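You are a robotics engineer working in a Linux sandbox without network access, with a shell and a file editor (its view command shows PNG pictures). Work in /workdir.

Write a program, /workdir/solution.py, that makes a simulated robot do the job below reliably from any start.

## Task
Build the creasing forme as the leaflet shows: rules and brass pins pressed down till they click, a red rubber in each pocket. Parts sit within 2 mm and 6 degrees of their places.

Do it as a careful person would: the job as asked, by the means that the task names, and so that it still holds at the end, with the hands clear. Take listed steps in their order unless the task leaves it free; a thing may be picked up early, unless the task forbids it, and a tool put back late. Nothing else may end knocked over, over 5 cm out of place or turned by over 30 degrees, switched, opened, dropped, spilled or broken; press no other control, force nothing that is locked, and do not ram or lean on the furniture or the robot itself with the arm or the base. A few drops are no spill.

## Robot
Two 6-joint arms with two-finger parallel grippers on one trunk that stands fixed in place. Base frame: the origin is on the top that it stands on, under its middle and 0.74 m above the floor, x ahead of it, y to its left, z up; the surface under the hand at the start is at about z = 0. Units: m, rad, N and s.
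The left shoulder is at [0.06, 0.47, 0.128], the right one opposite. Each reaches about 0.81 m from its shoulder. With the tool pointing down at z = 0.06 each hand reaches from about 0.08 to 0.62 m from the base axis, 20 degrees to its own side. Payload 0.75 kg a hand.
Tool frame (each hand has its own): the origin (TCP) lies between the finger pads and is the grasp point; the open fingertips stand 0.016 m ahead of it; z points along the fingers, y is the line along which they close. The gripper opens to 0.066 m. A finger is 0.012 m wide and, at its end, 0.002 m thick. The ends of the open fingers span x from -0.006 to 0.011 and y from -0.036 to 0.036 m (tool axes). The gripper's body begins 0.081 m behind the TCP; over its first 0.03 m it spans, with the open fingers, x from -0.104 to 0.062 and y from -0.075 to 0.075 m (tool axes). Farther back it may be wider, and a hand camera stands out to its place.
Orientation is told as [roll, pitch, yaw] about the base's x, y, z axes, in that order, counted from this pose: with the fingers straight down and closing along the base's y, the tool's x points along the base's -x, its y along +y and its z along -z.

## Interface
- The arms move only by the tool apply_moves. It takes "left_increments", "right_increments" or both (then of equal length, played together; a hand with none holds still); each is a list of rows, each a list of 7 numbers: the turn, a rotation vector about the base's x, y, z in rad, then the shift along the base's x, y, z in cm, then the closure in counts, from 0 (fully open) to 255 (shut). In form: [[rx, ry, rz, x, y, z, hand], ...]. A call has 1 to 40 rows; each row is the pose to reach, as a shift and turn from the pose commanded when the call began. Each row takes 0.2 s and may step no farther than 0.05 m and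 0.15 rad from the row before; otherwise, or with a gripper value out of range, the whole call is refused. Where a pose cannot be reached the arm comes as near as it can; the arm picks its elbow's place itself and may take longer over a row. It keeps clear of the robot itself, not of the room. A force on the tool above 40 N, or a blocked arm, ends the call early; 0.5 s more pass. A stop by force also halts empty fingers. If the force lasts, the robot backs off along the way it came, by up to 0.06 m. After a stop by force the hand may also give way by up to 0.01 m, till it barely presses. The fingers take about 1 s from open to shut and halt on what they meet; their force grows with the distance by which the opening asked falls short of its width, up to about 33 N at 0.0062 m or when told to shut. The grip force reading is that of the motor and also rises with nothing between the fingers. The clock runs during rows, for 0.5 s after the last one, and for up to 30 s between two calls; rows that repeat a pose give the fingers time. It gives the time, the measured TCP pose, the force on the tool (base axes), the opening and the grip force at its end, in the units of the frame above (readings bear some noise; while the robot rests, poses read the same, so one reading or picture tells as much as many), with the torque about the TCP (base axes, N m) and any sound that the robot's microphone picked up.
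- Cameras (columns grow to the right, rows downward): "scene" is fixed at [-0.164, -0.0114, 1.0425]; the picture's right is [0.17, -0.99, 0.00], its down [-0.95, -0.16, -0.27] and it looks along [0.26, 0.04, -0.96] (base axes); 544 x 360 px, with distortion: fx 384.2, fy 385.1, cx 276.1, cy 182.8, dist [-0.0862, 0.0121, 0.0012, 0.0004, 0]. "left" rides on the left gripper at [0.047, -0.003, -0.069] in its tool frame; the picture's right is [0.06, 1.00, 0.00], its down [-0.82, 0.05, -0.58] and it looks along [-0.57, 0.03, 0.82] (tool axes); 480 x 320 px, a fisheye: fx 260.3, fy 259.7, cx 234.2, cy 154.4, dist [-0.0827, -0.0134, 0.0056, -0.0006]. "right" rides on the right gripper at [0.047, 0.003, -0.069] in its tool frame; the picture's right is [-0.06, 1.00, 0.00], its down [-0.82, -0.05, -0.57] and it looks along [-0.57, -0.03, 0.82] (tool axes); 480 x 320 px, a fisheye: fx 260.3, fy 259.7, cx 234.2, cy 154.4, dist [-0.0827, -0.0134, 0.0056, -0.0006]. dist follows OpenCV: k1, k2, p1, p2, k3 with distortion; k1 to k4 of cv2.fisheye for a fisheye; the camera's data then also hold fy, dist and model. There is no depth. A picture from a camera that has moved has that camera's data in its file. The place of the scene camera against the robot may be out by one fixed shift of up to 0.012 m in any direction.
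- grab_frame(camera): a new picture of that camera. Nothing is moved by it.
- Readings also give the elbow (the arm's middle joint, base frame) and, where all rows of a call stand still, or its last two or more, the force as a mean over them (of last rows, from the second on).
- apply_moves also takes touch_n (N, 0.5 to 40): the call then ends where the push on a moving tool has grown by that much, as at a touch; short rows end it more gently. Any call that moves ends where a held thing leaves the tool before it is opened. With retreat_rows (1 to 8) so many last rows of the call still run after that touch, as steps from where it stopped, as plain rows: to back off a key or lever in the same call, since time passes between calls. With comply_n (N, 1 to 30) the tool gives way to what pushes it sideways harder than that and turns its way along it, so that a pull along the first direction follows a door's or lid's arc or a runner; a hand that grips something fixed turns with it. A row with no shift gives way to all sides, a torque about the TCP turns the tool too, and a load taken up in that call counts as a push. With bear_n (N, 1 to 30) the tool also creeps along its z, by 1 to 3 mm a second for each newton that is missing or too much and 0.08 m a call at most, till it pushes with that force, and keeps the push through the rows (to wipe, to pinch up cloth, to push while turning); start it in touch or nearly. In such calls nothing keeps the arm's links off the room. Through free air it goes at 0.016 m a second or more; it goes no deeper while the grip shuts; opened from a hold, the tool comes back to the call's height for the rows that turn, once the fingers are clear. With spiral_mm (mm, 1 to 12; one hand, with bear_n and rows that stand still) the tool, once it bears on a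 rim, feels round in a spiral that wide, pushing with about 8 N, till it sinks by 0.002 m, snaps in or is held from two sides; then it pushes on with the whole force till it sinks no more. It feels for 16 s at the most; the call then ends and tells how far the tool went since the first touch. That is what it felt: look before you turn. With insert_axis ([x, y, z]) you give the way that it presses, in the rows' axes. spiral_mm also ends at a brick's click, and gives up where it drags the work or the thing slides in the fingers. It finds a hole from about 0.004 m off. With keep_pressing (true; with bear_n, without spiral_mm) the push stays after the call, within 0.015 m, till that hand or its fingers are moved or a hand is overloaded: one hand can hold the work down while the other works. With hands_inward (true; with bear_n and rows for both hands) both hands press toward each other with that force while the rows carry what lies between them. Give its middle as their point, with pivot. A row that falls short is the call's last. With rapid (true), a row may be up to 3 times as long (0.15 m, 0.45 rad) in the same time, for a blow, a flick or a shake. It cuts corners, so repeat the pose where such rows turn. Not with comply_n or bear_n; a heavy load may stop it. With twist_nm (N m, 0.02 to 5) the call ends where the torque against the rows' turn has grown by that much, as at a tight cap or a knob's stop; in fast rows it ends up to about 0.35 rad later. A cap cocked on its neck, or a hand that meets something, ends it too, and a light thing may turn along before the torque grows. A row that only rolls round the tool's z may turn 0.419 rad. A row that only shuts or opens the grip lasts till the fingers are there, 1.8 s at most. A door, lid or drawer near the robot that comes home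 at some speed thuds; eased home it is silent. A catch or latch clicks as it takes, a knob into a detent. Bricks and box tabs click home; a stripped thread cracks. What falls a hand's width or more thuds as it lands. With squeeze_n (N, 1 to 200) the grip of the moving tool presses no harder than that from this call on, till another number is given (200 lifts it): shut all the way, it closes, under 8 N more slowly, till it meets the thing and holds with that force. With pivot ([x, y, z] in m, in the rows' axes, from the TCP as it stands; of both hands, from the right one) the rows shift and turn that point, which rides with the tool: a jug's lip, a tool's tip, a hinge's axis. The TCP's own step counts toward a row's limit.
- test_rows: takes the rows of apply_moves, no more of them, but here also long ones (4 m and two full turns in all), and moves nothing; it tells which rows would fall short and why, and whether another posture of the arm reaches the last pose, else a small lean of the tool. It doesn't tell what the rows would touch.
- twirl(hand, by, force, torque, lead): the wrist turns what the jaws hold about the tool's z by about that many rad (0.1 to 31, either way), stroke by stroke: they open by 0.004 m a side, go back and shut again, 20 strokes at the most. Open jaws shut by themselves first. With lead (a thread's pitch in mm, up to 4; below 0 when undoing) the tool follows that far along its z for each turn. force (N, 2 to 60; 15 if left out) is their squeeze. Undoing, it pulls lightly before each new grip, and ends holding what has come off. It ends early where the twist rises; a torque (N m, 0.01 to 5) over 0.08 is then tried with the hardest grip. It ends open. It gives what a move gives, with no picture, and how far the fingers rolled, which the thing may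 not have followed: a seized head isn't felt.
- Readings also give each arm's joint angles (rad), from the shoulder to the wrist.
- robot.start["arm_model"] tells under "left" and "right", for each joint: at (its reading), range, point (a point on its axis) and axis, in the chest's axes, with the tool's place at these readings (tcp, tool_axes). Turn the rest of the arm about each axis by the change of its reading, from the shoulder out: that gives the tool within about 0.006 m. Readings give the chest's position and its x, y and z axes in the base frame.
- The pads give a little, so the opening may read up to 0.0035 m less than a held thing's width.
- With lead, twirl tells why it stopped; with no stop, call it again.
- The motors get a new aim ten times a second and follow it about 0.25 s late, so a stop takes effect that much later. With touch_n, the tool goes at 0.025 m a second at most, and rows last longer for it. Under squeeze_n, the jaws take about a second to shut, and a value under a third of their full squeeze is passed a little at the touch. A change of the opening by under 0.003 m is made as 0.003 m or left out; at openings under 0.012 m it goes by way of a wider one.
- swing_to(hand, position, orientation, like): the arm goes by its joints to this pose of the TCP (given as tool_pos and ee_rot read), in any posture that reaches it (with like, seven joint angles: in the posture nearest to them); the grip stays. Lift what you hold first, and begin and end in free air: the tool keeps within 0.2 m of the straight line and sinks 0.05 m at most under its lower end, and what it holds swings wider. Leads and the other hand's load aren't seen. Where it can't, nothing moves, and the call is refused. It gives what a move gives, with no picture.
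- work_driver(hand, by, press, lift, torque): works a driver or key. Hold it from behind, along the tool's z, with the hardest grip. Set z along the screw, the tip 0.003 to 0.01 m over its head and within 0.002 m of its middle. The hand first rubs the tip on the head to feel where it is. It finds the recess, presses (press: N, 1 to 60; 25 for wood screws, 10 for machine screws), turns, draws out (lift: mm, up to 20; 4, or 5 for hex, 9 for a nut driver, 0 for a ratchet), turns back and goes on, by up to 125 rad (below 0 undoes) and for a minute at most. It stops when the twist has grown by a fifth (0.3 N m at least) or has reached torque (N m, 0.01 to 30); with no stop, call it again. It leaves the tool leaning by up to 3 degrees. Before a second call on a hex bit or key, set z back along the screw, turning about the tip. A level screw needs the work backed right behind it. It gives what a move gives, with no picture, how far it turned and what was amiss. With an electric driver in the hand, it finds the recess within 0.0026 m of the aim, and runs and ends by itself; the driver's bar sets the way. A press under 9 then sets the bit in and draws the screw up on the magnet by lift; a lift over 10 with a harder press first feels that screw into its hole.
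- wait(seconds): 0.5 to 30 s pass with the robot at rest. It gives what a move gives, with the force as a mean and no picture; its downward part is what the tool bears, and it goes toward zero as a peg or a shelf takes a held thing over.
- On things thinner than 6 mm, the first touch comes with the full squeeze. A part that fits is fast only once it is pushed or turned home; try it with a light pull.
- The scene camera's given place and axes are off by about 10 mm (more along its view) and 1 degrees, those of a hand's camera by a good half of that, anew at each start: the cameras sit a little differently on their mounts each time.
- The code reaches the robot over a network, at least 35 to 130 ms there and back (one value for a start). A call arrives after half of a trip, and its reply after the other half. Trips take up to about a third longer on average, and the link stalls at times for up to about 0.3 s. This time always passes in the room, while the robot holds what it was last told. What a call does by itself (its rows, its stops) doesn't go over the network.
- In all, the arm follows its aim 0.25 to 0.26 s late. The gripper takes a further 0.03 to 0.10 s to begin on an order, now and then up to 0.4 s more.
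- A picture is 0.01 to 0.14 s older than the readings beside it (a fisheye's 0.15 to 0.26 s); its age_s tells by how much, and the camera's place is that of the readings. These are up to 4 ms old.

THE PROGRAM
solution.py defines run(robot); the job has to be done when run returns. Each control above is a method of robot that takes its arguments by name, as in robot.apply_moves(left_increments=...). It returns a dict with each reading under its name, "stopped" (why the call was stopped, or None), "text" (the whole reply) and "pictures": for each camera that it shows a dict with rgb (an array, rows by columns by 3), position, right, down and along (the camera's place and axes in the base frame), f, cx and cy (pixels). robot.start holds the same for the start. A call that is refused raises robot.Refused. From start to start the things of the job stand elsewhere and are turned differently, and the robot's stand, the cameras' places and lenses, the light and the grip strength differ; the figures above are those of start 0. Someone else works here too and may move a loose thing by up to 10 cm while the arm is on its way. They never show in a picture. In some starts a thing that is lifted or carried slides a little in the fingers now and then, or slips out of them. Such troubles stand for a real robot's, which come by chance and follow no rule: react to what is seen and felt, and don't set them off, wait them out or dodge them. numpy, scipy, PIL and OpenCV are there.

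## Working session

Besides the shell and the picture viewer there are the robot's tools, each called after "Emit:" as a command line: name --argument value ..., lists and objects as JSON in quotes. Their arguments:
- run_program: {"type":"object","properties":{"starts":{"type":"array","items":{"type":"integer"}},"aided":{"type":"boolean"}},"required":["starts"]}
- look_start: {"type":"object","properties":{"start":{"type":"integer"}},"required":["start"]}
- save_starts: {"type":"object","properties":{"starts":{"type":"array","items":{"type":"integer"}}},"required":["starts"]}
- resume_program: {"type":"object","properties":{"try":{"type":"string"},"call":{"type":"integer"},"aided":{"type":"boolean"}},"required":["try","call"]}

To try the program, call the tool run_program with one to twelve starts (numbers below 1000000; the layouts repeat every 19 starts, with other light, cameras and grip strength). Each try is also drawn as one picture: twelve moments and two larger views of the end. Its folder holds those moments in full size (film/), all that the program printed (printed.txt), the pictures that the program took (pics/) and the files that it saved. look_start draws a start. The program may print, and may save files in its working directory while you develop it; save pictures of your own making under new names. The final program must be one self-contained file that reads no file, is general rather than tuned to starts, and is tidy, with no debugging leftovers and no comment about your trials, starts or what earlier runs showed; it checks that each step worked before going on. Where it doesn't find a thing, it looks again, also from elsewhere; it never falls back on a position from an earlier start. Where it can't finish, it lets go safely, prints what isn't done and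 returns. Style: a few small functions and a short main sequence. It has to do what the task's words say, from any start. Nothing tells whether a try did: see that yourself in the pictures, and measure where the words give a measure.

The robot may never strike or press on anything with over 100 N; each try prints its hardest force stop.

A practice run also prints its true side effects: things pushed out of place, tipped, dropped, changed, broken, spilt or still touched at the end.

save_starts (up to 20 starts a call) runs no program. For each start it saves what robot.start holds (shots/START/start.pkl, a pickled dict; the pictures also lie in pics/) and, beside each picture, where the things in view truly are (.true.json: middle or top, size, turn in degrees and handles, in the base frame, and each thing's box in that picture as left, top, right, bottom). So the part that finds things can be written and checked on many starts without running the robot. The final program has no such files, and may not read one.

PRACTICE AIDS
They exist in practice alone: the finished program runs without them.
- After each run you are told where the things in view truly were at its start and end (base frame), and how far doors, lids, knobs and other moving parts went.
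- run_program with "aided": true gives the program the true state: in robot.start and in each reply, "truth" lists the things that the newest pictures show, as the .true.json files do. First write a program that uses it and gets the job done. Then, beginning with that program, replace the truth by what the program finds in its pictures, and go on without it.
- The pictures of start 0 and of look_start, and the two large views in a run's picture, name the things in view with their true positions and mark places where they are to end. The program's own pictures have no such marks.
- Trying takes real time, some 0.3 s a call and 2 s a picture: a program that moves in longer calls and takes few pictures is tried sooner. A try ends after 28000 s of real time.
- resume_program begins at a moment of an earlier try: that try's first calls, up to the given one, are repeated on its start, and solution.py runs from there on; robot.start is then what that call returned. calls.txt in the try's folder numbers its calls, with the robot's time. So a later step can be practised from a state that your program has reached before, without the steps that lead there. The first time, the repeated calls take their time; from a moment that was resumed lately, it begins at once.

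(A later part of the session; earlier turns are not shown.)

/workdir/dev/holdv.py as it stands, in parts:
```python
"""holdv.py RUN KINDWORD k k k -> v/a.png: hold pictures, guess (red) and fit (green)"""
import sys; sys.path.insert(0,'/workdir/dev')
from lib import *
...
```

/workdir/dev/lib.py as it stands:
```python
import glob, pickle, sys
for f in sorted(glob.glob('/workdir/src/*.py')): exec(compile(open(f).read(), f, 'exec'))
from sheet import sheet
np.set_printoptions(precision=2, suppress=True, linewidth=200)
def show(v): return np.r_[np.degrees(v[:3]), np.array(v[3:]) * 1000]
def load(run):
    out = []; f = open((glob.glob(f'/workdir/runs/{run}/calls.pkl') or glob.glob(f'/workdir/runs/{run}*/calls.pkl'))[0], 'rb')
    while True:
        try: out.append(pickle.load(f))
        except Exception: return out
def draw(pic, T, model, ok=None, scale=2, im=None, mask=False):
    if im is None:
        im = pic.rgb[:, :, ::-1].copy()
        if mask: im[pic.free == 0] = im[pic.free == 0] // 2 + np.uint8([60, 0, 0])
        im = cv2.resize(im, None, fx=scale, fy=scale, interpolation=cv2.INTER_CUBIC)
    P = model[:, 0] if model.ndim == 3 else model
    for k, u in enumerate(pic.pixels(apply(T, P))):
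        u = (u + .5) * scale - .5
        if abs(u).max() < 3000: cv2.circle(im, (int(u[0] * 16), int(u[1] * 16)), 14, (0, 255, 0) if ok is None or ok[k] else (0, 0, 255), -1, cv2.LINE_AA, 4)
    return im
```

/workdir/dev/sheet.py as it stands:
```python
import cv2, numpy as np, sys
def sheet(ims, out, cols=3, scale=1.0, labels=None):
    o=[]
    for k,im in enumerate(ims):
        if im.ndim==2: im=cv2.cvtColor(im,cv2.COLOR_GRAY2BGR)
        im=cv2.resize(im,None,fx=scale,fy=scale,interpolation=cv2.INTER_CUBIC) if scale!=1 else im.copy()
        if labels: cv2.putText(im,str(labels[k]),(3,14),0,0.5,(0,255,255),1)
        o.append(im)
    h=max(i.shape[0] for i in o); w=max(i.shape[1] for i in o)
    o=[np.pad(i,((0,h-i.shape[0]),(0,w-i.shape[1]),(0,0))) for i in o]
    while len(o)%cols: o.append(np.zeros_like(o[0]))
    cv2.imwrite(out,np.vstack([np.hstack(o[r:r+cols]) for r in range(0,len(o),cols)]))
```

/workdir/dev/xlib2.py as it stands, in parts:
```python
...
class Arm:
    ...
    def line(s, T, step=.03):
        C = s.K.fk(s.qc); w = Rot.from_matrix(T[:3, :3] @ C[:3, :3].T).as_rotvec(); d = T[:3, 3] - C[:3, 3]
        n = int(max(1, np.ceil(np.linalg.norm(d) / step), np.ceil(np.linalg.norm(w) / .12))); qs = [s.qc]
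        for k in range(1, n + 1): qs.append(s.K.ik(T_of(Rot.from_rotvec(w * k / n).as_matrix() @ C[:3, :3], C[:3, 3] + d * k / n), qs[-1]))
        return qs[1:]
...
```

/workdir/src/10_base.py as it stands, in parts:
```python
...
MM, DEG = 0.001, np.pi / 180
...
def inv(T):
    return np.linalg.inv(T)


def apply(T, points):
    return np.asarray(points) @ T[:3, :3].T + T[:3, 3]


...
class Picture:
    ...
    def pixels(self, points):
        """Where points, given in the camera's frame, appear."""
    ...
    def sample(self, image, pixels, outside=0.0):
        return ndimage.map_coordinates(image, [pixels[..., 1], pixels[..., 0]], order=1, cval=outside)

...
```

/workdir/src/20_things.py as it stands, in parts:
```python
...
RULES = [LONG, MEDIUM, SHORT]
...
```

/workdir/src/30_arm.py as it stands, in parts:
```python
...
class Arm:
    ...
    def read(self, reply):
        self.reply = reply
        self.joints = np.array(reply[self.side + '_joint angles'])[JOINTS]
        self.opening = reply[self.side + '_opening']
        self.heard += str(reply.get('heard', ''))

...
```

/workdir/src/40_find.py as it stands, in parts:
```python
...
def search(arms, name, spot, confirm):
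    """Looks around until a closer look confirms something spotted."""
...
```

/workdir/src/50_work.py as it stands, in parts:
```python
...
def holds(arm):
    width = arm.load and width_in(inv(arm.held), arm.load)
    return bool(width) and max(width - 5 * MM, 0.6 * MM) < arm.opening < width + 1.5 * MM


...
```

View /workdir/v/a.png

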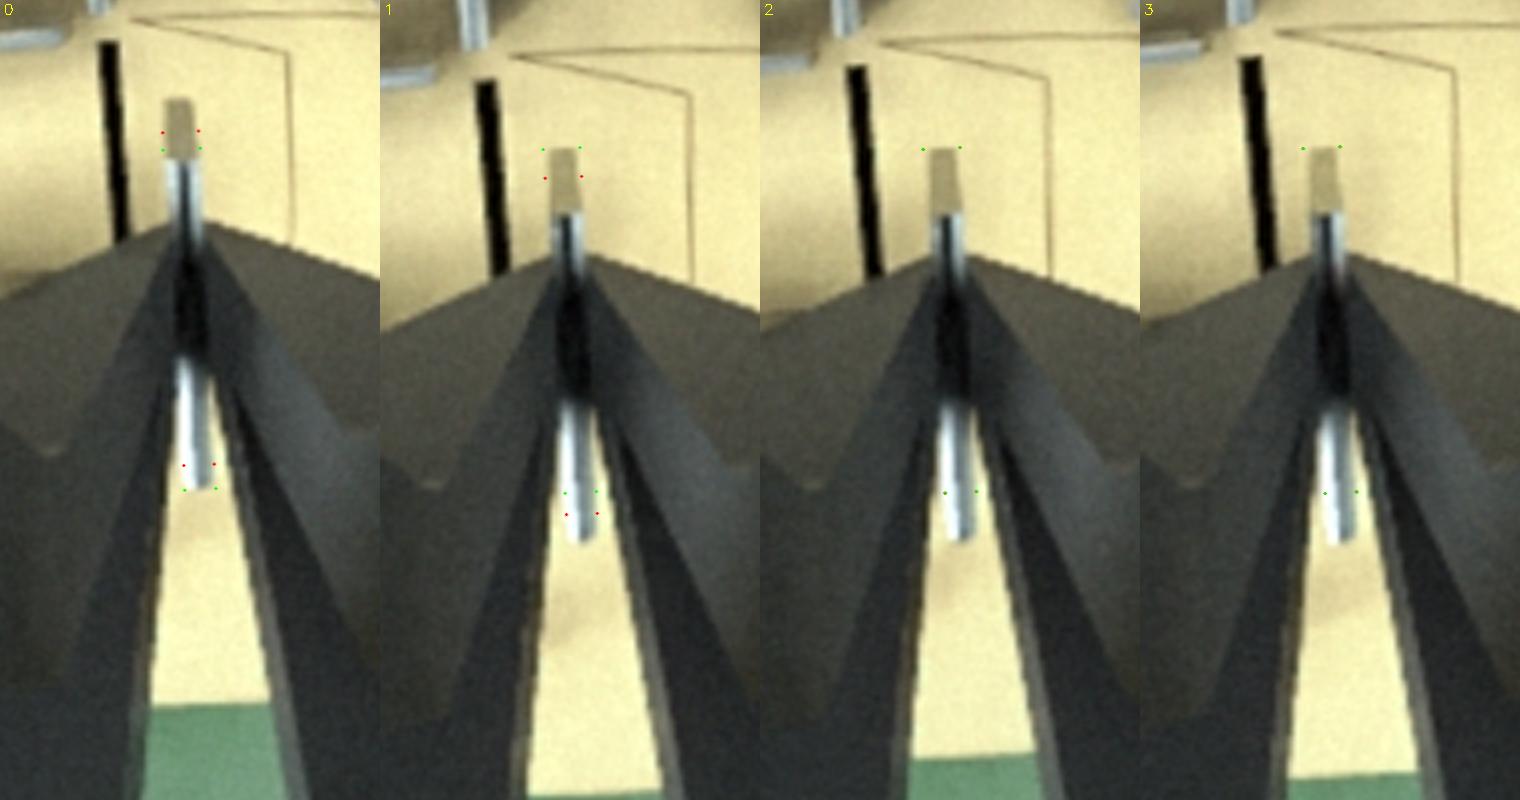

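```bash
cd /workdir && cat > dev/holds.py <<'E'
"""collects the hold pictures of runs -> dev/holds.pkl"""
import sys; sys.path.insert(0,'/workdir/dev')
from lib import *
import pickle
out=[]
for p in sorted(sum([glob.glob(f'/workdir/runs/{r}*/calls.pkl') for r in sys.argv[1:]],[])):
    f=open(p,'rb'); c=0; prev=None
    while True:
        try: n,k,r=pickle.load(f)
        except Exception: break
        if n=='grab_frame': last=r['pictures'][k['camera']]
        if n=='note' and k['what']=='hold':
            c+=1
            if 'rule' in k['load'] and c%2==0 and sum(o['run']==p for o in out)<22:
                out.append(dict(run=p,pic=last,kind=k['load'],H=inv(k['camera'])@k['held'],T=k['fit']['pose'],hits=k['fit']['hits'].sum()))
pickle.dump(out,open('/workdir/dev/holds.pkl','wb')); print(len(out))
E
python3 dev/holds.py 030 026_start0 026_start4 026_start6 026_start10 026_start1/
cat > dev/holdt.py <<'E'
import sys; sys.path.insert(0,'/workdir/dev')
from lib import *
import pickle
K={k.name:k for k in RULES}
D=pickle.load(open('/workdir/dev/holds.pkl','rb'))
shifts=np.arange(-9,9.01,0.1)*MM
def steps(pic,H,kind):
    r,g,b=np.moveaxis(cv2.GaussianBlur(np.float32(pic.rgb),(0,0),0.6)+10,-1,0); tint=(r-b)/(r+b)
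    out=[]
    for s in (1,-1):
        def val(im,d): return np.mean([pic.sample(im,pic.pixels(apply(H,np.c_[shifts+s*(kind.size[0]/2+d*MM),0*shifts+y*MM,0*shifts]))) for y in (-.5,0,.5)],0)
        out.append((val(tint,.6)-val(tint,-.6), val(pic.warmth,.6)-val(pic.warmth,-.6)))
    return out
ims=[];R=[]
for d in D:
    pic=Picture(d['pic']); kind=K[d['kind']]; H=d['H']
    near=0 if apply(H,[kind.size[0]/2,0,0])[1]<apply(H,[-kind.size[0]/2,0,0])[1] else 1
    S=steps(pic,H,kind); sg=1-2*near
    old=(inv(H)@d['T'])[0,3]
    e=[shifts[S[near][0].argmax()],shifts[S[1-near][0].argmax()],shifts[(S[0][0]+S[1][0]).argmax()],old]
    R.append([kind.size[0]*1000,*(np.array(e)*1000*sg),S[near][0].max(),S[1-near][0].max()])
    if abs(e[0]-e[1])>1.2*MM or abs(e[2]-old)>1*MM:
        xs=np.r_[np.arange(12,-12,-.2)*MM+kind.size[0]/2,np.arange(12,-12,-.2)*MM-kind.size[0]/2]*sg
        P=np.stack(np.meshgrid(xs,np.arange(-5,5,.2)*MM,0,indexing='ij'),-1)[:,:,0]; u=pic.pixels(apply(H,P))
        im=np.uint8(np.stack([pic.sample(np.float32(pic.rgb[...,c]),u) for c in (2,1,0)],-1)).copy()
        for k,col,x in ((2,(0,255,0),0),(3,(0,0,255),38)):
            for y0 in (60,180): y=int(y0-e[k]*sg/MM*5); cv2.line(im,(x,y),(x+12,y),col)
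        im[120]=255; im[:,0]=0; cv2.putText(im,kind.name[0]+d['run'].split('start')[1].split('/')[0],(2,10),0,.35,(255,0,0)); ims.append(im)
R=np.array(R)
for L in (84,54,34):
    r=R[abs(R[:,0]-L)<1]; df=r[:,1]-r[:,2]
    print(L,len(r),'top-bottom',np.percentile(df,[5,25,50,75,95]),'sum-old',np.percentile(r[:,3]-r[:,4],[5,25,50,75,95]),'strength',np.percentile(r[:,5],[5,50]),np.percentile(r[:,6],[5,50]))
print(len(ims)); ims=ims[::max(1,len(ims)//52+1)] if len(ims)>52 else ims
while len(ims)%26: ims.append(ims[0]*0)
cv2.imwrite('/workdir/v/a.png',np.vstack([np.hstack(ims[i:i+26]) for i in range(0,len(ims),26)]))
E
python3 dev/holdt.py
```

```text
232
84 72 top-bottom [-8.2  -6.6  -2.35  0.4   7.39] sum-old [-2.05 -0.37 -0.2   0.    4.37] strength [0.   0.01] [0.01 0.09]
54 98 top-bottom [-0.81 -0.07  0.7   2.07  4.56] sum-old [-6.11 -0.16 -0.04  0.08  0.28] strength [0.12 0.16] [0.01 0.03]
34 62 top-bottom [-0.6 -0.3  0.   0.3  0.5] sum-old [-6.64 -0.32 -0.2  -0.01  0.25] strength [0.1  0.15] [0.04 0.12]
113
```

View /workdir/v/a.png

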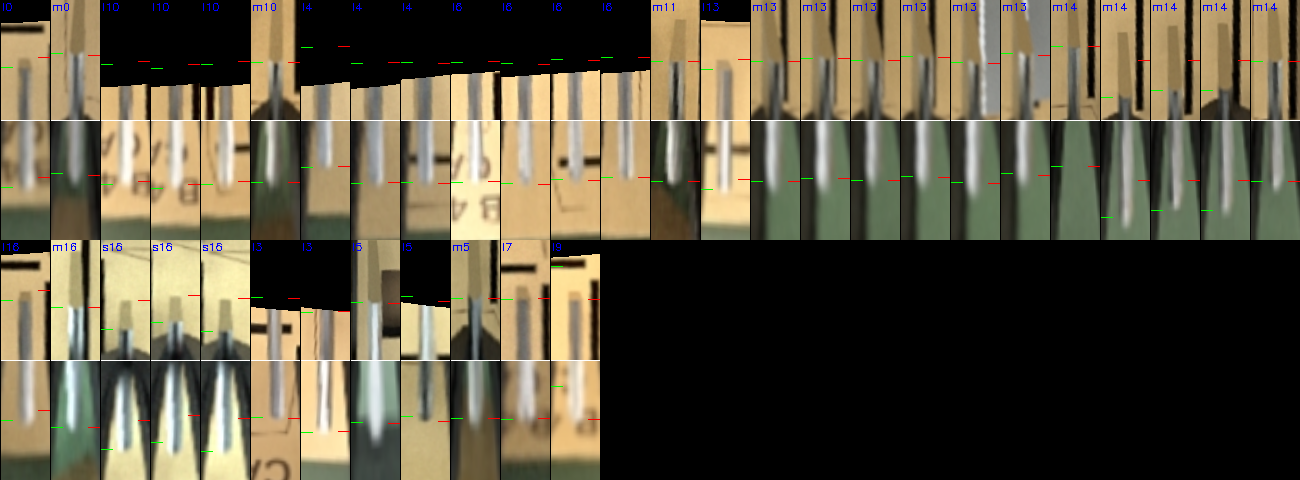

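```bash
cd /workdir && python3 - <<'E'
import glob,re,collections,numpy as np
R=collections.defaultdict(list)
for f in sorted(glob.glob('runs/030*/out.txt')):
    st=f.split('start')[1].split('/')[0]; first=False
    for l in open(f):
        m=re.match(r"(long rule|medium rule|short rule|rubber|brass pin) \[\('(\w+)', ([\d.]+), (\d+)",l)
        if m: kind=m[1]; lean=int(m[4]); first=True; h=None; dz0=None
        if first and l.startswith('  hold') and h is None:
            h=np.array(l.split('[')[1].split(']')[0].split(),float); dz0=re.search(r'dz([-\d.]+)',l)
        if first and l.startswith('  tamp'):
            t=np.array(l.split('[')[1].split(']')[0].split(),float); dz1=re.search(r'dz([-\d.]+)',l)
        if first and l.startswith('  off'):
            o=np.array(l.split('[')[1].split(']')[0].split(),float); first=False
            R[kind].append([h[1],h[3],h[5],t[1],t[5],o[1],o[5],float(dz1[1])-float(dz0[1]) if dz0 and dz1 else np.nan,lean,int(st)])
np.set_printoptions(precision=1,suppress=True,linewidth=200)
for k,r in R.items():
    r=np.array(r); print(k,len(r),'cols: hold pitch,x,z | tamp pitch,z | off pitch,z | ddz')
    print(np.nanpercentile(r[:,:8],[5,50,95],axis=0)); print(' regrips',((abs(r[:,5])>9)|(r[:,6]<-3)|(r[:,6]>2.5)).sum(), [ (int(x[9]),int(x[8]),round(float(x[6]),1)) for x in r if abs(x[5])>9 or x[6]<-3 or x[6]>2.5])
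E
python3 dev/ent.py 030 'pin a\d+ (slid|nosink|nopush|other)' | cut -c1-170 | head -14
```

```text
long rule 33 cols: hold pitch,x,z | tamp pitch,z | off pitch,z | ddz
[[ 0.  -0.6 -1.  -0.6 -6.8 -0.8 -7.2 -6.8]
 [ 0.   0.1  0.4 -0.  -1.4  0.  -2.  -1.5]
 [ 0.   0.9  1.5  0.3  0.4  0.5  0.1 -0.4]]
 regrips 8 [(11, 0, -4.3), (16, 0, -3.2), (16, 0, -4.2), (3, 0, -4.5), (5, 10, -3.4), (7, 0, -8.6), (9, 0, -7.1), (9, 0, -7.4)]
medium rule 32 cols: hold pitch,x,z | tamp pitch,z | off pitch,z | ddz
[[ 0.  -0.4 -0.6 -0.4 -8.9 -0.5 -9.  -9.3]
 [-0.   0.   0.7 -0.  -1.8  0.1 -2.7 -2.4]
 [ 0.   0.7  1.6  0.3 -0.   0.8 -0.2 -0.1]]
 regrips 15 [(11, 10, -8.2), (11, 0, -3.3), (13, 20, -4.6), (14, 20, -3.1), (14, 20, -7.7), (14, 0, -6.1), (16, 20, -6.2), (16, 10, -3.8), (16, 0, -13.3), (3, 10, -9.2), (3, 0, -8.7), (3, 0, -6.7), (5, 35, -3.5), (5, 28, -4.4), (9, 10, -8.0)]
short rule 33 cols: hold pitch,x,z | tamp pitch,z | off pitch,z | ddz
[[ 0.  -0.4 -0.6 -0.6 -7.3 -0.6 -8.  -8.2]
 [ 0.   0.6  1.1 -0.1 -1.2 -0.1 -2.3 -2. ]
 [ 0.   1.1  3.5  0.3  0.4  0.4 -0.7 -0.3]]
 regrips 12 [(13, 0, -4.3), (14, 0, -10.6), (16, 0, -4.7), (16, 0, -6.0), (16, 10, -3.1), (3, 10, -3.4), (3, 20, -9.8), (3, 10, -6.7), (5, 10, -3.8), (7, 0, -3.1), (9, 0, -5.4), (9, 0, -6.8)]
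rubber 32 cols: hold pitch,x,z | tamp pitch,z | off pitch,z | ddz
[[ 0.   0.  -1.  -0.4 -2.2 -0.3 -4.  -1.3]
 [ 0.  -0.   0.9  0.1 -1.2  0.2 -2.5 -0.2]
 [ 0.   0.   3.4  0.4  0.3  0.5 -0.5  8.9]]
 regrips 10 [(11, 10, 3.0), (13, 20, -3.5), (14, 0, -4.3), (14, 0, -3.4), (16, 20, -3.7), (16, 0, -3.6), (5, 35, -3.7), (5, 0, -4.5), (7, 20, -3.2), (9, 0, -3.5)]
brass pin 26 cols: hold pitch,x,z | tamp pitch,z | off pitch,z | ddz
[[ -4.7  -0.4  -0.2  -0.5 -10.   -1.2 -11.9 -11.5]
 [ -1.3  -0.1   1.1  -0.   -1.3   1.4  -2.5  -3. ]
 [  0.8   0.1   2.1   0.6   0.3   4.7   0.1   7. ]]
 regrips 13 [(11, 0, -3.4), (13, 0, -3.2), (14, 10, -12.6), (14, 0, -9.8), (16, 20, -12.7), (16, 10, -7.2), (3, 28, -6.3), (5, 20, -5.7), (5, 20, -0.4), (7, 20, -5.9), (7, 10, -3.4), (9, 10, -6.9), (9, 0, -8.9)]
11 bra l 20 119.,18.  nopush 0 2 [0. 1.] q2 1.07  | 0.0,-0.8,-1.7 t?|0.0,-0.4,-3.2 t?|0.0,0.4,-1.4 t?
11 bra l 20 119.,18.  nosink 1 2 [ 0. -1.] q2 1.11  | 0.0,-1.5,-0.4 t?|0.0,-2.0,-0.9 t?|0.0,-1.7,-1.2 t?|0.0,-1.6,-1.3 t?|0.0,-1.6,-1.1 t?
11 bra l 0 -85.,-88.  nopush 0 2 [0. 1.] q2 1.91  | 0.0,-1.5,-0.4 t?|0.0,-2.2,-2.0 t?|0.0,-0.7,-3.1 t?|0.0,0.4,-1.7 t?
13 bra r 10 100.,-88.  nosink 0 2 [0. 1.] q2 1.21  | 0.0,-1.0,-1.4 t14|0.0,0.4,-1.3 t14|0.0,1.1,-0.8 t15|0.0,1.2,-0.8 t15
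14 bra r 10 100.,-88.  nopush 0 2 [0. 1.] q2 1.20  | 0.0,-2.2,-1.2 t15|0.0,-0.1,-3.5 t15|0.0,0.6,-1.6 t5
14 bra r 10 100.,-88.  nopush 0 2 [0. 1.] q2 1.19  | 0.0,-1.5,-1.5 t?|0.0,0.0,-2.4 t?|0.0,0.5,-1.9 t?
16 bra l 20 119.,18.  nopush 0 2 [0. 1.] q2 1.11  | 0.0,-2.0,-0.6 t?|0.0,-1.9,-1.5 t?|0.0,-0.5,-2.9 t?|0.0,0.2,-2.1 t?
16 bra l 10 100.,-88.  nopush 0 2 [0. 0.76] q2 1.04  | 0.0,-0.5,-1.6 t?|0.0,-0.0,-1.9 t?|0.0,0.2,-3.2 t?
3 bra r 28 119.,18.  nopush 0 2 [0. 1.] q2 1.05  | 0.0,-1.6,-1.5 t?|0.0,-1.3,-3.6 t?|0.0,0.4,-3.5 t?
3 bra r 28 119.,18.  slid 1 2 [ 0. -1.] q2 1.10  | 0.0,-3.1,0.3 t?|0.0,-1.8,-1.4 t?|0.0,-1.6,-1.4 t?|0.0,4.6,0.7 t?
5 bra r 35 119.,18.  nosink 0 2 [0. 1.] q2 0.69  | 0.0,-1.6,-1.2 t?|0.0,-0.6,-1.0 t?|0.0,-0.5,-0.8 t?|0.0,0.3,-0.8 t?
5 bra l 20 100.,-88.  nopush 0 2 [0. 1.] q2 1.18  | 0.0,-1.9,-2.2 t?|0.0,-0.3,-3.8 t?|0.0,0.1,-2.2 t?
5 bra l 20 100.,-88.  nosink 0 2 [0. 1.] q2 1.18  | 0.0,-1.9,-2.2 t?|0.0,-0.7,-3.5 t?|0.0,0.8,-0.7 t?
5 bra r 35 119.,18.  other 0 2 [0. 1.] q2 0.75  | 0.0,-1.7,-2.6 t?|0.0,-0.6,-3.3 t?|0.0,0.1,-2.5 t?
```

```bash
cd /workdir && for s in 3 14; do f=runs/030_start$s/out.txt; n=$(grep -n "not gripped" $f | grep pin | head -1 | cut -d: -f1); echo "== $s $n"; head -$((n+3)) $f | grep -v '^      sight' | tail -22 | sed 's/  */ /g' | cut -c1-175; done
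```

```text
== 3 867
 pushed 15.7 sunk 3.8 -
 failed the brass pin does not go down
 hold 8 [-0. -1.13 -0. -0.11 -0. 1.42] -
 down -1.8
 tamp [-0.08 0.01 0.15 0.4 -0.55 -1.71] -
 off [-0. 2.03 -0. 0.65 -0. -2.28]
 hold 6 [ 0. 3.46 -0. -0.69 0. -0.04] -
 enter 1 2 [ 0. -1.] q2 1.10 miss [-0.02 0.02 -0.42]
 stage [ 0. -3.06 0.28] low 0.0 -
 stage [ 0. -1.84 -1.38] low 1.2 -
 stage [ 0. -1.61 -1.44] low 1.2 -
 stage [0. 4.57 0.67] low 1.2 -
 failed the corner slid over the seat
 hold 8 [ 0. -1.59 -0. -0.16 -0. 1.25] -
 down -1.1
 tamp [ 0.17 0.15 0.25 0.88 -0.85 -1.18] -
 off [-0. 0.31 -0. 1.82 -0. -4.63]
 closed brass pin [-0.64 0.17 0.21 0.05 0.75 0.48] opening 0.0
 failed the brass pin was not gripped
LOST? 0.0 (array([0.14, 0.16, 0.05]), [])
TROUBLE the brass pin was not gripped
checkpoint 1067
== 14 1269
 hold 17 [-0. -0.39 0. -0.64 -0. -0. ] brass [0.252, 0.039, 0.052] y141 t0 [0.04, 0.063] dz21.5
 enter 0 2 [0. 1.] q2 1.20 miss [ 0.9 -0.65 0.02]
 stage [ 0. -2.16 -1.16] low 0.0 brass [0.262, 0.04, 0.028] y140 t15 [0.016, 0.041] dz20.6
 stage [ 0. -0.09 -3.5 ] low 0.0 brass [0.261, 0.041, 0.026] y143 t15 [0.014, 0.039] dz21.0
 stage [ 0. 0.61 -1.58] low 0.0 brass [0.263, 0.039, 0.027] y144 t5 [0.015, 0.039] dz20.8
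 push 1.5 [ 0.06 0.21 -0.14 -2.52 0.62 -1.58] [6.8, 16.7, -3.1] brass [0.263, 0.039, 0.027] y144 t5 [0.015, 0.039] dz20.8
 push 1.5 [ 0.1 -0.47 -0.1 -2.22 0.53 -2.36] [6.8, 22.2, -2.2] brass [0.263, 0.039, 0.026] y144 t6 [0.014, 0.038] dz20.5
 push 3.2 [-0.02 -0.42 -0.01 -2.32 0.49 -2.59] [-5.9, -14.3, -0.4] brass [0.263, 0.039, 0.026] y144 t6 [0.014, 0.038] dz20.6
 push 5.9 [-0.01 -0.27 0.01 -2.31 0.5 -2.93] [-6.2, -12.8, 4.0] brass [0.263, 0.039, 0.026] y144 t6 [0.014, 0.038] dz20.1
 push 9.8 [ 0.04 0.06 0.03 -2.35 0.52 -3.39] [-6.5, -14.7, 3.9] brass [0.263, 0.039, 0.025] y144 t6 [0.013, 0.037] dz20.9
 push 15.7 [-0.15 0.19 0.18 -2.39 0.45 -3.95] [-4.1, -4.1, 8.6] brass [0.263, 0.039, 0.025] y144 t6 [0.013, 0.037] dz20.9
 pushed 15.7 sunk 3.9 brass [0.263, 0.039, 0.025] y144 t6 [0.013, 0.037] dz20.9
 failed the brass pin does not go down
 hold 10 [-0. 0.35 0. 0.02 -0. 1.61] brass [0.251, 0.043, 0.066] y147 t16 [0.053, 0.079] dz21.8
 down -1.2
 tamp [-0.31 -0.15 -0.1 -0.6 -1.4 -2.41] brass [0.252, 0.042, 0.029] y147 t19 [0.016, 0.042] dz16.9
 off [ 0. 0.11 -0. 0.18 0. -3.2 ]
 closed brass pin [-0.09 -0.85 -0.07 -0.63 -0.14 0.73] opening 0.0
 failed the brass pin was not gripped
LOST? 0.0 (array([0.25, 0.04, 0.05]), [([0.247, 0.031, 0.022], 156.0, 90, [0.016, 0.028])])
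TROUBLE the brass pin was not gripped
checkpoint 1652
```

```bash
cd /workdir && python3 dev/ent.py 026; python3 dev/ent.py 030 'rule a0 (slid|nosink|nopush|other) s(3|5|7|9|11|13) ' | cut -c1-200 | sed 's/ t[0-9?]*//g' | head -24
```

```text
('brass pin', 'even') {'?': 5, 'slid': 3, 'OK': 1}
('brass pin', 'first') {'OK': 26, '?': 7, 'other': 3}
('brass pin', 'odd') {'OK': 6, '?': 6, 'slid': 3, 'other': 1}
('long rule', 'even') {'slid': 16, 'OK': 9}
('long rule', 'first') {'OK': 24, 'slid': 23, '?': 2}
('long rule', 'odd') {'OK': 16, '?': 2, 'slid': 23}
('medium rule', 'even') {'OK': 6, '?': 10, 'slid': 15}
('medium rule', 'first') {'OK': 28, 'slid': 14, '?': 9, 'other': 1}
('medium rule', 'odd') {'?': 10, 'OK': 12, 'slid': 25, 'other': 1}
('rubber', 'even') {'OK': 6}
('rubber', 'first') {'OK': 28, '?': 11, 'slid': 2}
('rubber', 'odd') {'OK': 7, '?': 5, 'slid': 1}
('short rule', 'even') {'OK': 8, 'slid': 4, '?': 2}
('short rule', 'first') {'slid': 18, 'OK': 26, '?': 4, 'other': 1}
('short rule', 'odd') {'OK': 15, 'slid': 9, '?': 5}
11 med r 20 -70.,85.  nopush 0 4 [-1 1] q2 1.42  | -4.9,-2.5,-0.1|-5.9,-2.4,-1.3|-3.3,-0.3,-4.0|-1.4,-0.2,-4.7|-0.4,-0.1,-4.2
11 med r 10 -70.,47.  nosink 0 3 [-1 1] q2 1.33  | -3.1,-1.9,0.4|-3.3,-2.6,0.1|-3.2,-2.5,0.1
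11 sho r 0 -20.,47.  slid 0 3 [-1 1] q2 1.44  | -2.0,-1.9,-0.3|-3.1,3.3,-0.3|-2.7,4.8,-0.2
13 med l 20 -70.,85.  nosink 0 4 [-1 1] q2 1.32  | -3.4,-1.8,1.9|-3.2,-1.0,-0.6|-2.7,0.8,-0.6|-2.7,1.0,-0.7|-3.4,0.2,0.9|-4.1,-1.3,-0.0|-4.5,-1.2,0.8
13 med l 20 -70.,85.  nosink 0 3 [-1 1] q2 1.30  | -4.2,-2.1,2.2|-4.5,-2.3,2.1|-4.5,-2.5,2.1
13 med l 20 -70.,85.  nosink 0 4 [-1 1] q2 1.28  | -4.5,-2.0,1.2|-3.9,-2.0,-0.4|-3.7,0.4,-2.2|-3.8,0.3,-5.0|1.6,0.2,1.6|1.3,0.5,1.6|-0.3,0.3,1.6
3 med l 10 -70.,85.  nosink 0 2 [-1 1] q2 1.23  | -4.8,-0.4,0.5|-4.7,-1.0,0.8|-2.9,-0.9,-0.7|-5.0,0.9,-0.8|-4.2,-0.3,-1.2|-6.1,-0.4,-0.3|-6.3,0.9,-0.6
5 lon r 28 0.,0.  slid 0 2 [1 1] q2 1.33  | -3.0,-2.4,-0.2|-0.8,0.3,-4.7|-0.7,0.5,-3.5|-0.5,1.2,-3.2|7.7,-0.4,-4.3
5 med l 28 -70.,47.  nosink 0 3 [-1 -1] q2 1.26  | -4.7,-2.4,1.1|-5.3,-2.4,0.3|-5.3,-2.5,0.3
5 med l 28 30.,-47.  nopush 0 3 [-1 -1] q2 1.36  | -3.5,-1.7,-0.7|-1.4,-0.1,-4.1|-0.8,0.1,-4.1|-0.4,0.0,-3.6|-0.4,0.1,-3.2
5 sho r 35 -20.,-47.  nopush 0 3 [-1 1] q2 1.40  | -3.0,-3.1,-0.2|-3.2,-1.0,-0.7|-3.0,-0.2,-4.8|-1.2,0.3,-4.9|-0.5,0.1,-4.6
7 med r 20 -70.,85.  nopush 0 4 [-1 1] q2 1.46  | -3.0,-1.2,-0.0|-3.5,-2.5,0.7|-3.9,-0.8,-0.2|-3.7,0.1,-1.5|-3.8,-0.3,-8.6|-1.4,-0.1,-8.6|1.7,-0.1,-4.8
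7 sho r 0 80.,-47.  nosink 0 4 [-1 1] q2 1.95  | -1.0,-1.8,-0.4|-1.3,-1.0,-0.7|-0.9,-0.1,-5.0|0.3,-0.1,-2.6|1.4,-0.2,-0.7
9 med r 10 -70.,47.  nosink 0 3 [-1 1] q2 1.34  | -2.5,-2.0,-0.0|-2.4,-2.2,0.4|-2.8,-2.7,-0.1
9 sho r 0 -20.,47.  nopush 0 3 [-1 1] q2 1.42  | -3.3,-2.5,0.1|-2.9,-2.5,-0.0|-3.7,-2.7,-0.6|-4.7,-2.5,-1.5|-4.7,-2.2,-1.8|-4.1,-0.3,-4.3|-1.8,-0.3,-4.5|-1.0,-0.3,-4.4
```

```bash
cd /workdir && cat > dev/stg.py <<'E'
import glob,re,collections,sys,numpy as np
HI={'r':[-0.1,-0.6,-2.0,-1.8,-1.5],'b':[-0.8,-1.4,-1.2]}
S=collections.defaultdict(list)
for f in sorted(glob.glob(f'/workdir/runs/{sys.argv[1]}*/out.txt')):
    for l in open(f):
        m=re.match(r"(long rule|medium rule|short rule|rubber|brass pin) \[\('(\w+)', ([\d.]+), (\d+)",l)
        if m: kind=m[1]
        if l.startswith('  enter'): k=0; rep=0; att=int(l.split()[1]); miss=np.array(l.split('miss [')[1].split(']')[0].split(),float)
        if l.startswith('    stage'):
            v=np.array(l.split('[')[1].split(']')[0].split(),float); low=float(l.split('low ')[1].split()[0])
            if rep==0 and att==0: S[kind,k].append([*v,low,miss[2]])
            if v[2]<HI['r' if 'rule' in kind else 'b'][k]: k+=1; rep=0
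            else: rep+=1
np.set_printoptions(precision=1,suppress=True,linewidth=200)
for key in sorted(S):
    r=np.array(S[key]); print(*key,len(r),'along',np.percentile(r[:,0],[10,50,90]),'across',np.percentile(r[:,1],[10,50,90]),'up',np.percentile(r[:,2],[10,50,90]),'low',np.percentile(r[:,3],[10,50,90]))
E
python3 dev/stg.py 030;  python3 dev/ent.py 030 'rule a\d+ nopush' | cut -c1-200 | sed 's/q2.*|\(.*|.*|.*\)$/\1/' | head -14
```

```text
brass pin 0 26 along [0. 0. 0.] across [-2.2 -1.6 -0.9] up [-2.5 -1.6 -0.5] low [0. 0. 0.]
brass pin 1 25 along [0. 0. 0.] across [-1.1 -0.6 -0. ] up [-3.6 -3.1 -2.1] low [0.  0.  0.4]
brass pin 2 23 along [0. 0. 0.] across [0.1 0.2 0.7] up [-3.7 -2.5 -0.9] low [0.  0.  0.6]
long rule 0 33 along [-3.9 -3.3 -2.7] across [-2.5 -1.8 -0.8] up [-1.3 -0.6 -0.2] low [0. 0. 0.]
long rule 1 33 along [-4.8 -3.7 -2.7] across [0.1 0.5 0.9] up [-3.6 -2.3 -1.4] low [0. 0. 0.]
long rule 2 33 along [-4.8 -3.5 -2.5] across [-0.4  0.1  0.9] up [-4.7 -3.5 -0.9] low [0. 0. 0.]
long rule 3 33 along [-0.8 -0.5 -0.1] across [-0.5 -0.1  0.2] up [-4.7 -4.  -3.5] low [-0.9  0.   1.2]
long rule 4 32 along [-0.2  0.1  0.5] across [-0.4 -0.1  0.1] up [-4.7 -3.8 -3.2] low [-1.  -0.1  0.5]
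medium rule 0 32 along [-4.8 -3.6 -3. ] across [-2.4 -1.7 -0.7] up [-0.7 -0.   1.4] low [0. 0. 0.]
medium rule 1 26 along [-5.6 -3.7 -2.8] across [0.  0.5 0.9] up [-3.4 -1.4 -0.8] low [0.  0.  1.5]
medium rule 2 26 along [-4.1 -3.1 -1.3] across [-0.3  0.2  0.3] up [-5.6 -3.9 -1.7] low [0.  0.  1.7]
medium rule 3 23 along [-1.1 -0.5  0.4] across [-0.2 -0.   0.2] up [-4.8 -3.4 -1.7] low [-1.  -0.2  1.2]
medium rule 4 22 along [-0.4  0.2  1. ] across [-0.2 -0.   0.1] up [-4.4 -3.2 -2.5] low [-1.  -0.4  1.4]
rubber 0 31 along [-3.2 -2.2 -1.4] across [-3.6 -2.7 -1.3] up [-3.  -1.6 -0.4] low [0. 0. 0.]
rubber 1 31 along [-1.3 -0.5  0.1] across [-1.5 -0.7 -0.3] up [-4.3 -3.5 -2.7] low [0.  0.  0.9]
rubber 2 31 along [-0.4  0.   0.7] across [-0.3  0.3  0.6] up [-4.2 -3.3 -2.2] low [-0.5  0.   0.9]
short rule 0 33 along [-4.4 -3.5 -2.4] across [-2.4 -1.8 -1.3] up [-0.6 -0.2  1. ] low [0. 0. 0.]
short rule 1 33 along [-5.4 -4.3 -2.9] across [-2.  -0.7  1.5] up [-1.9 -0.9 -0.6] low [0.  0.  1.2]
short rule 2 30 along [-5.2 -3.2 -1.6] across [-0.3  0.   0.3] up [-5.  -4.2 -2.1] low [0.  0.6 1.2]
short rule 3 29 along [-1.3 -0.8 -0.2] across [-0.2 -0.1  0.2] up [-5.  -3.7 -2.8] low [-1.   0.   1.2]
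short rule 4 28 along [-0.6  0.3  0.9] across [-0.3 -0.1  0. ] up [-4.5 -3.1 -1.8] low [-1.  -0.2  0.8]
11 med r 20 -70.,85.  nopush 0 4 [-1 1] -3.3,-0.3,-4.0 t7|-1.4,-0.2,-4.7 t6|-0.4,-0.1,-4.2 t1
13 med l 20 -70.,85.  nopush 1 4 [1 1] -0.8,0.5,-3.0 t8|0.3,0.1,-6.4 t7|1.8,0.3,-5.3 t1
13 med l 20 -70.,85.  nopush 9 3 [ 1 -1] -3.3,-0.1,-6.2 t7|0.6,-0.3,-4.9 t6|1.8,-0.3,-2.5 t1
13 med l 20 -70.,85.  nopush 10 3 [-1 1] -4.5,0.0,-3.8 t6|-1.9,0.1,-3.2 t6|-1.2,0.2,-3.1 t1
14 med l 20 -70.,47.  nopush 0 3 [-1 -1] 1.4,-0.1,-0.8 t14|1.0,0.2,-2.5 t15|1.7,-0.1,-4.5 t7
16 med r 20 -70.,85.  nopush 1 4 [-1 -1] -3.3,-0.0,-6.8 t8|0.3,-0.0,-4.4 t11|0.9,-0.1,-5.2 t6
16 sho r 0 -20.,-47.  nopush 4 4 [-1 1] -4.5,-2.6,-2.8 t3|0.2,-2.4,-2.7 t2|3.0,-2.4,-1.8 t8
16 sho r 0 -20.,-47.  nopush 6 4 [-1 1] -5.6,-2.4,-2.9 t3|-0.6,-2.5,-4.3 t1|2.8,-2.5,-2.6 t9
5 med l 28 30.,-47.  nopush 0 3 [-1 -1] -0.8,0.1,-4.1 t7|-0.4,0.0,-3.6 t8|-0.4,0.1,-3.2 t1
5 sho r 35 -20.,-47.  nopush 0 3 [-1 1] -3.0,-0.2,-4.8 t9|-1.2,0.3,-4.9 t8|-0.5,0.1,-4.6 t0
5 sho r 35 -20.,-47.  nopush 2 3 [-1 1] -3.5,0.2,-4.6 t10|-0.7,0.2,-3.9 t10|-0.8,0.2,-3.9 t0
5 sho r 35 -20.,-47.  nopush 4 3 [-1 1] -1.2,-0.1,-6.1 t10|-0.5,0.1,-4.7 t10|0.5,0.1,-3.7 t0
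7 med r 20 -70.,85.  nopush 0 4 [-1 1] -3.8,-0.3,-8.6 t9|-1.4,-0.1,-8.6 t8|1.7,-0.1,-4.8 t8
9 sho r 0 -20.,47.  nopush 0 3 [-1 1] -4.1,-0.3,-4.3 t4|-1.8,-0.3,-4.5 t4|-1.0,-0.3,-4.4 t4
```

```bash
cd /workdir && python3 - <<'E'
import glob,re
n=0
for st in (11,5,9,13):
    L=open(f'runs/030_start{st}/out.txt').read().split('\n'); c=0
    for i,l in enumerate(L):
        if 'rule does not go down' in l:
            c+=1
            if c>2: break
            print('==',st)
            for m in [x for x in L[i-16:i] if x.startswith('      push')][-4:]:
                m=re.sub(r'\s+',' ',m); print(re.sub(r'(medium|short|long) ?c? \[.*?\] y\S+','',m)[:150])
E
```

```text
== 11
 push 5.5 [ 0.28 -0.05 0.24 0.76 0.64 -10.17] [-3.4, -5.6, 10.8]  t1 [0.007, 0.032] dz17.6
 push 9.2 [-0.29 0.15 0.18 0.46 -0.04 -9.39] [-4.8, -12.0, 11.1]  t1 [0.007, 0.032] dz18.4
 push 14.9 [-0.48 0.1 0.3 0.57 -0.57 -9.6 ] [4.6, 14.9, 19.1]  t1 [0.007, 0.032] dz18.2
 push 23.3 [-0.87 0.14 0.54 0.65 -0.71 -8.6 ] [2.1, 13.2, 22.1]  t1 [0.007, 0.032] dz19.2
== 5
 push 1.5 [ 0.55 -0.41 -0.35 0.39 -0.21 -3.04] [-14.2, 6.5, -1.0]  t1 [0.014, 0.037] dz17.5
 push 3.2 [ 0.72 -0.02 -0.18 0.38 -0.24 -3.34] [-11.8, 8.6, 1.8]  t1 [0.014, 0.037] dz18.5
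 push 5.9 [ 0.8 0.21 -0.26 0.33 -0.22 -3.64] [-11.5, 7.8, 1.7]  t1 [0.013, 0.037] dz17.2
 push 9.8 [ 1.04 0.55 -0.47 0.24 -0.25 -4.25] [-9.0, 3.8, 4.1]  t2 [0.013, 0.037] dz16.3
== 5
 push 1.5 [-0.58 0.63 0.55 0.56 0.09 -8.04] [3.3, 5.4, 5.4]  t0 [0.005, 0.028] dz22.4
 push 3.2 [-0.56 0.29 0.42 1.09 -0.19 -8.17] [-0.7, 1.0, 9.8]  t0 [0.005, 0.028] dz22.3
 push 5.9 [-0.47 0.27 0.48 1.02 0.4 -8.71] [-1.7, 1.6, 13.7]  t0 [0.005, 0.028] dz21.7
 push 9.8 [-1.15 0.65 0.89 0.94 0.07 -8.42] [-3.4, 1.7, 14.5]  t0 [0.005, 0.028] dz22.1
== 9
 push 1.5 [-0.04 0.04 -0.09 0.89 -0.34 -6.81] [-1.3, -4.1, 4.7]  t4 [0.009, 0.035] dz19.7
 push 3.2 [-0.05 -0.02 -0.09 0.59 -0.25 -6.91] [4.8, 10.8, 16.6]  t4 [0.009, 0.035] dz19.6
 push 5.9 [-0.11 -0.18 0.03 0.65 -0.26 -7.31] [1.2, 4.8, 13.8]  t4 [0.009, 0.035] dz19.2
 push 9.8 [-0.09 -0.13 0.03 0.27 -0.14 -7.88] [0.2, -1.3, 15.0]  t4 [0.009, 0.035] dz18.7
== 13
 push 1.5 [-0.25 -0.01 0.07 1.83 0.26 -5.31] [1.7, -17.5, -3.1]  t1 [0.012, 0.036] dz20.3
 push 3.2 [ 0.03 -0.61 0.16 1.53 0.28 -5.92] [2.7, -25.6, -1.9]  t1 [0.011, 0.035] dz21.3
 push 5.9 [ 0.09 -0.9 0.13 1.67 0.33 -6.15] [1.7, -25.4, -0.7]  t2 [0.01, 0.035] dz20.8
 push 9.8 [ 0.13 -1.64 -0.01 1.43 0.04 -6.45] [0.8, -12.5, -5.9]  t2 [0.01, 0.035] dz21.4
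== 13
 push 1.5 [-0.22 -0.25 0.18 1.82 0.24 -2.64] [1.6, -24.7, -2.3]  t1 [0.014, 0.038] dz18.5
 push 3.2 [ 0.04 -0.55 0.08 1.44 0.3 -2.27] [1.6, -17.6, -5.1]  t1 [0.014, 0.039] dz18.7
 push 5.9 [ 0.24 -0.89 -0.11 1.41 0.29 -2. ] [3.3, -34.8, -2.3]  t2 [0.014, 0.039] dz17.9
 push 9.8 [ 0.18 -0.93 0.13 1.31 0.25 -1.78] [0.9, -26.1, -3.8]  t2 [0.014, 0.04] dz19.1
```

```bash
cd /workdir && python3 dev/ent.py 030 'medium rule a\d+ \w+ s13 ' | sed 's/^13 med //; s/q2 //' | cut -c1-150 | head -14; f=runs/030_start13/out.txt; a=$(grep -n "^medium rule.*-70.,  85" $f | head -1 | cut -d: -f1); sed -n "$a,$((a+75))p" $f | grep -v "stage\|down" | sed 's/  */ /g; s/ sight forme/s/' | cut -c1-130 | sed -n '7,34p'
```

```text
l 20 -70.,47.  OK 0 3 [-1 -1] 1.30  | -3.9,-1.8,-0.2 t12|-3.8,0.6,-1.7 t13|-3.5,0.3,-3.2 t7|-0.5,-0.0,-3.6 t9|0.6,-0.1,-2.3 t3
l 20 -70.,85.  nosink 0 4 [-1 1] 1.32  | -3.4,-1.8,1.9 t13|-3.2,-1.0,-0.6 t13|-2.7,0.8,-0.6 t14|-2.7,1.0,-0.7 t14|-3.4,0.2,0.9 t9|-4.1,-1.3,-0.0 t9|-4
l 20 -70.,85.  slid 1 4 [1 1] 0.81  | -3.4,-3.0,-0.5 t13|-3.1,5.3,-1.4 t12
l 20 -70.,85.  nosink 2 4 [-1 1] 1.32  | -3.3,-2.0,1.1 t13|-3.5,-1.5,-0.5 t13|-3.0,0.8,-0.7 t14|-1.9,0.7,-0.0 t8|-3.6,0.2,0.8 t8|-4.6,-0.6,-0.1 t9
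l 20 -70.,85.  nosink 3 4 [-1 -1] 1.31  | -3.4,-3.0,-0.1 t13|-2.7,-1.6,-1.1 t13|-3.4,0.2,-2.1 t13|-3.2,0.1,-6.0 t7|-1.4,0.0,-4.4 t12|0.9,-0.2,-0.7 t9
l 20 -70.,85.  nosink 4 4 [-1 1] 1.32  | -2.6,-1.0,-0.8 t13|-2.8,0.8,-0.8 t14|-2.2,1.9,1.0 t8|-3.9,0.8,1.7 t9|-3.4,-0.1,0.0 t9
l 20 -70.,85.  nosink 5 4 [ 1 -1] 0.88  | -2.2,-3.3,-0.7 t13|-2.0,0.8,-1.0 t13|-2.6,0.0,-7.2 t7|0.4,-0.2,-7.1 t6|2.0,-0.1,-1.2 t1
l 20 -70.,85.  nosink 6 4 [-1 1] 1.32  | -2.9,-1.7,-0.0 t13|-2.6,-1.3,0.6 t13|-4.4,-2.0,-0.0 t13
l 20 -70.,85.  slid 7 4 [-1 1] 1.33  | -3.2,-2.9,1.3 t14|-3.1,-1.6,-0.6 t14|-2.7,1.2,-0.6 t14|-2.6,8.1,-0.6 t14
l 20 -70.,85.  slid 8 4 [-1 1] 1.33  | -2.3,-1.0,-1.4 t13|-1.0,5.4,-0.9 t13
l 20 -70.,85.  nosink 9 4 [1 1] 0.85  | -2.8,-0.8,-1.5 t12|-3.7,0.2,-4.1 t13|-3.7,0.4,-4.9 t9|1.1,0.1,-2.4 t8|2.1,-0.5,0.5 t1
l 20 -70.,85.  nosink 10 3 [-1 1] 1.31  | -2.2,-0.9,-1.1 t13|-1.9,0.1,-2.1 t14|-2.6,0.2,-1.2 t9|-3.7,1.3,1.0 t9|-4.7,0.5,1.7 t9
l 20 -70.,85.  nosink 11 3 [-1 1] 1.26  | -4.0,-1.5,0.6 t12|-5.0,-1.5,-1.1 t12|-3.4,-0.0,-4.0 t12|-3.9,0.2,-4.0 t4|-0.4,-0.1,0.0 t10|-1.4,-0.5,1.3 t11
l 20 -70.,85.  nosink 0 3 [-1 1] 1.30  | -4.2,-2.1,2.2 t14|-4.5,-2.3,2.1 t14|-4.5,-2.5,2.1 t14
 sight rack of short rules 86 0.73 [ 0.01 -0.01 0.04 -0.15 0.01 -0.15]
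 closed medium rule [ 0.12 -0.42 -0.3 -0.95 -0.23 -0.82] opening 0.0016
s 240 0.87 [-0.29 0.12 -0.05 -0.48 1.04 -0.5 ]
 hold 8 [-0. -0. 0. -0.08 0. -0.6 ] medium [0.083, -0.128, 0.061] y90 t1 [0.049, 0.073] dz22.0
s 161 0.81 [-0.04 0.08 0.33 0.81 -0.6 0.92]
s 159 0.83 [-0.01 0.09 0.05 0.16 -0.08 -0.32]
s 119 0.92 [-0.05 0.21 0.14 -0.48 -0.1 0.29]
 tamp [-0.17 -0.13 -0.05 -0.51 -1.4 -0.69] medium [0.081, -0.128, 0.029] y89 t0 [0.017, 0.04] dz19.6
 off [ 0. 0.29 -0. -0.63 0. -1.18]
s 239 0.92 [-0.14 -0.34 -0.41 -0.09 0.34 0.19]
 hold 8 [-0. 0. 0. 0.36 -0. 0. ] medium [0.081, -0.129, 0.054] y89 t1 [0.042, 0.066] dz19.1
s 132 0.74 [ 0.11 0.12 -0.05 -0.99 -0.88 -0.32]
s 102 0.85 [-0.05 0.19 0.05 0.29 -0.21 0.38]
s 99 0.87 [-0. 0.12 0.18 0.95 0.4 -0.88]
 enter 0 4 [-1 1] q2 1.32 miss [ 0.09 -0.06 1.01]
s 98 0.86 [ 0.01 -0.02 0.05 0.1 -0.24 0.43]
s 98 0.90 [-0.06 0.04 0.03 0.25 -0.21 -0.09]
s 97 0.87 [ 0.02 -0.17 -0.2 -1.11 0.04 0.51]
s 102 0.87 [ 0.03 0.06 0.03 0.48 0.25 -0.92]
s 152 0.84 [ 0.11 -0.27 0.17 0.63 0.43 0.26]
s 140 0.83 [-0.03 0.15 0.04 -0.3 -0.28 -0.04]
s 145 0.83 [-0. -0.05 0.13 0.27 0.28 -0.52]
 failed the corner does not sink into the seat
s 234 0.85 [-0.05 -0.11 -0.41 -0.78 0.43 0.59]
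 hold 8 [ 0. 0. -0. 0.01 -0. 0.09] medium [0.083, -0.129, 0.064] y90 t1 [0.052, 0.076] dz20.1
s 155 0.81 [ 0.01 0.08 0.2 0.21 -0.34 0.71]
s 136 0.74 [-0.85 0.01 -0.29 0.08 0.89 0.07]
s 116 0.92 [ 0.55 0.29 0.27 -0.08 -0.36 -0.39]
```

```bash
cd /workdir && grep -h "^END" runs/030*/out.txt | cut -c1-60; for s in 5 13; do grep -n -B3 -A4 "^LOST" runs/030_start$s/out.txt | grep -v "sight\|checkpoint\|stage\|hold" | sed 's/  */ /g' | cut -c1-260 | grep -A3 -B2 "left the tool" | grep -v "^--" | head -16; done; grep -h "draw out\|  radius\|  opening" runs/030*/out.txt | cut -c1-170
```

```text
END [] ej:30/0 ej:30/0 ej:30/0 ej:30/0 lo:28/0 lo:28/0 lo:28
END ['medium rule', 'medium rule', 'medium rule'] ej:30/0 ej
END ['medium rule', 'brass pin'] ej:30/0 ej:30/0 ej:30/0 ej:
END ['short rule', 'short rule'] ej:30/0 ej:30/0 ej:30/0 ej:
END ['brass pin'] ej:30/0 ej:30/0 ej:30/0 ej:30/0 lo:28/0 lo
END [] ej:30/0 ej:30/0 ej:30/0 ej:30/0 lo:28/0 lo:28/0 lo:28
END [] ej:30/0 ej:30/0 ej:30/0 ej:30/0 lo:28/0 lo:28/0 lo:28
END [] ej:30/0 ej:30/0 ej:30/0 ej:30/0 lo:28/0 lo:28/0 lo:28
1419- failed stopped in row 3 (left hand): the force on the tool passed its limit at 40 N (the readings are from after the stop); the commanded pose is now the measured one
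1420- * 1713.4 stopped in row 6 (left hand): the held thing left the tool; the commanded pose is now the measured one
1421- failed stopped in row 6 (left hand): the held thing left the tool; the commanded pose is now the measured one
1422:LOST? 0.0 (array([0.5 , 0.09, 0.07]), [])
1423-TROUBLE stopped in row 6 (left hand): the held thing left the tool; the commanded pose is now the measured one
1535- failed stopped in row 3 (right hand): the force on the tool passed its limit at 40 N (the readings are from after the stop); the commanded pose is now the measured one
1536- * 1849.2 stopped in row 6 (right hand): the held thing left the tool; the commanded pose is now the measured one
1537- failed stopped in row 6 (right hand): the held thing left the tool; the commanded pose is now the measured one
1538:LOST? 0.0 (array([0.38, 0.13, 0.06]), [([0.434, -0.388, 0.022], 73.0, 0, [0.01, 0.033])])
1539-TROUBLE stopped in row 6 (right hand): the held thing left the tool; the commanded pose is now the measured one
613- closed medium rule [ 0.1 -0.2 0.12 0.35 -0.78 0.41] opening 0.0016
614- * 751.9 stopped in row 6 (left hand): the held thing left the tool; the commanded pose is now the measured one
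615- failed stopped in row 6 (left hand): the held thing left the tool; the commanded pose is now the measured one
616:LOST? 0.0 (array([0.13, 0.17, 0.1 ]), [([0.16, 0.166, 0.022], 97.0, 0, [0.01, 0.033]), ([0.124, 0.162, 0.022], 96.0, 0, [0.01, 0.033]), ([0.128, -0.13, 0.017], 90.0, 0, [0.005, 0.028]), ([0.098, -0.129, 0.018], 90.0, 90, [0.017, 0.02])])
617-TROUBLE stopped in row 6 (left hand): the held thing left the tool; the commanded pose is now the measured one
619-medium rule [('left', 2.0, 20, array([-70., 85.]))] True 759.6
959- down 0.3
draw out [178.87 469.67  18.07] [236.45 517.72  18.07] [0.62, 0.93, 0.21, 0.99, 0.12, 0.93, 0.32]
  radius 0.1358352089763492
  opening 0.0151 ejecti [0.183, 0.473, 0.009] y88 t0 [0.0, 0.018] dz8.8
draw out [  72.55 -355.85   16.93] [  80.88 -281.31   16.93] [1.0, 0.98, 0.71, 0.71, 0.34, 0.45, 0.19]
  radius 0.12743819204709253
  opening 0.03 ejecti [0.068, -0.353, 0.009] y-112 t0 [0.0, 0.018] dz15.1
```

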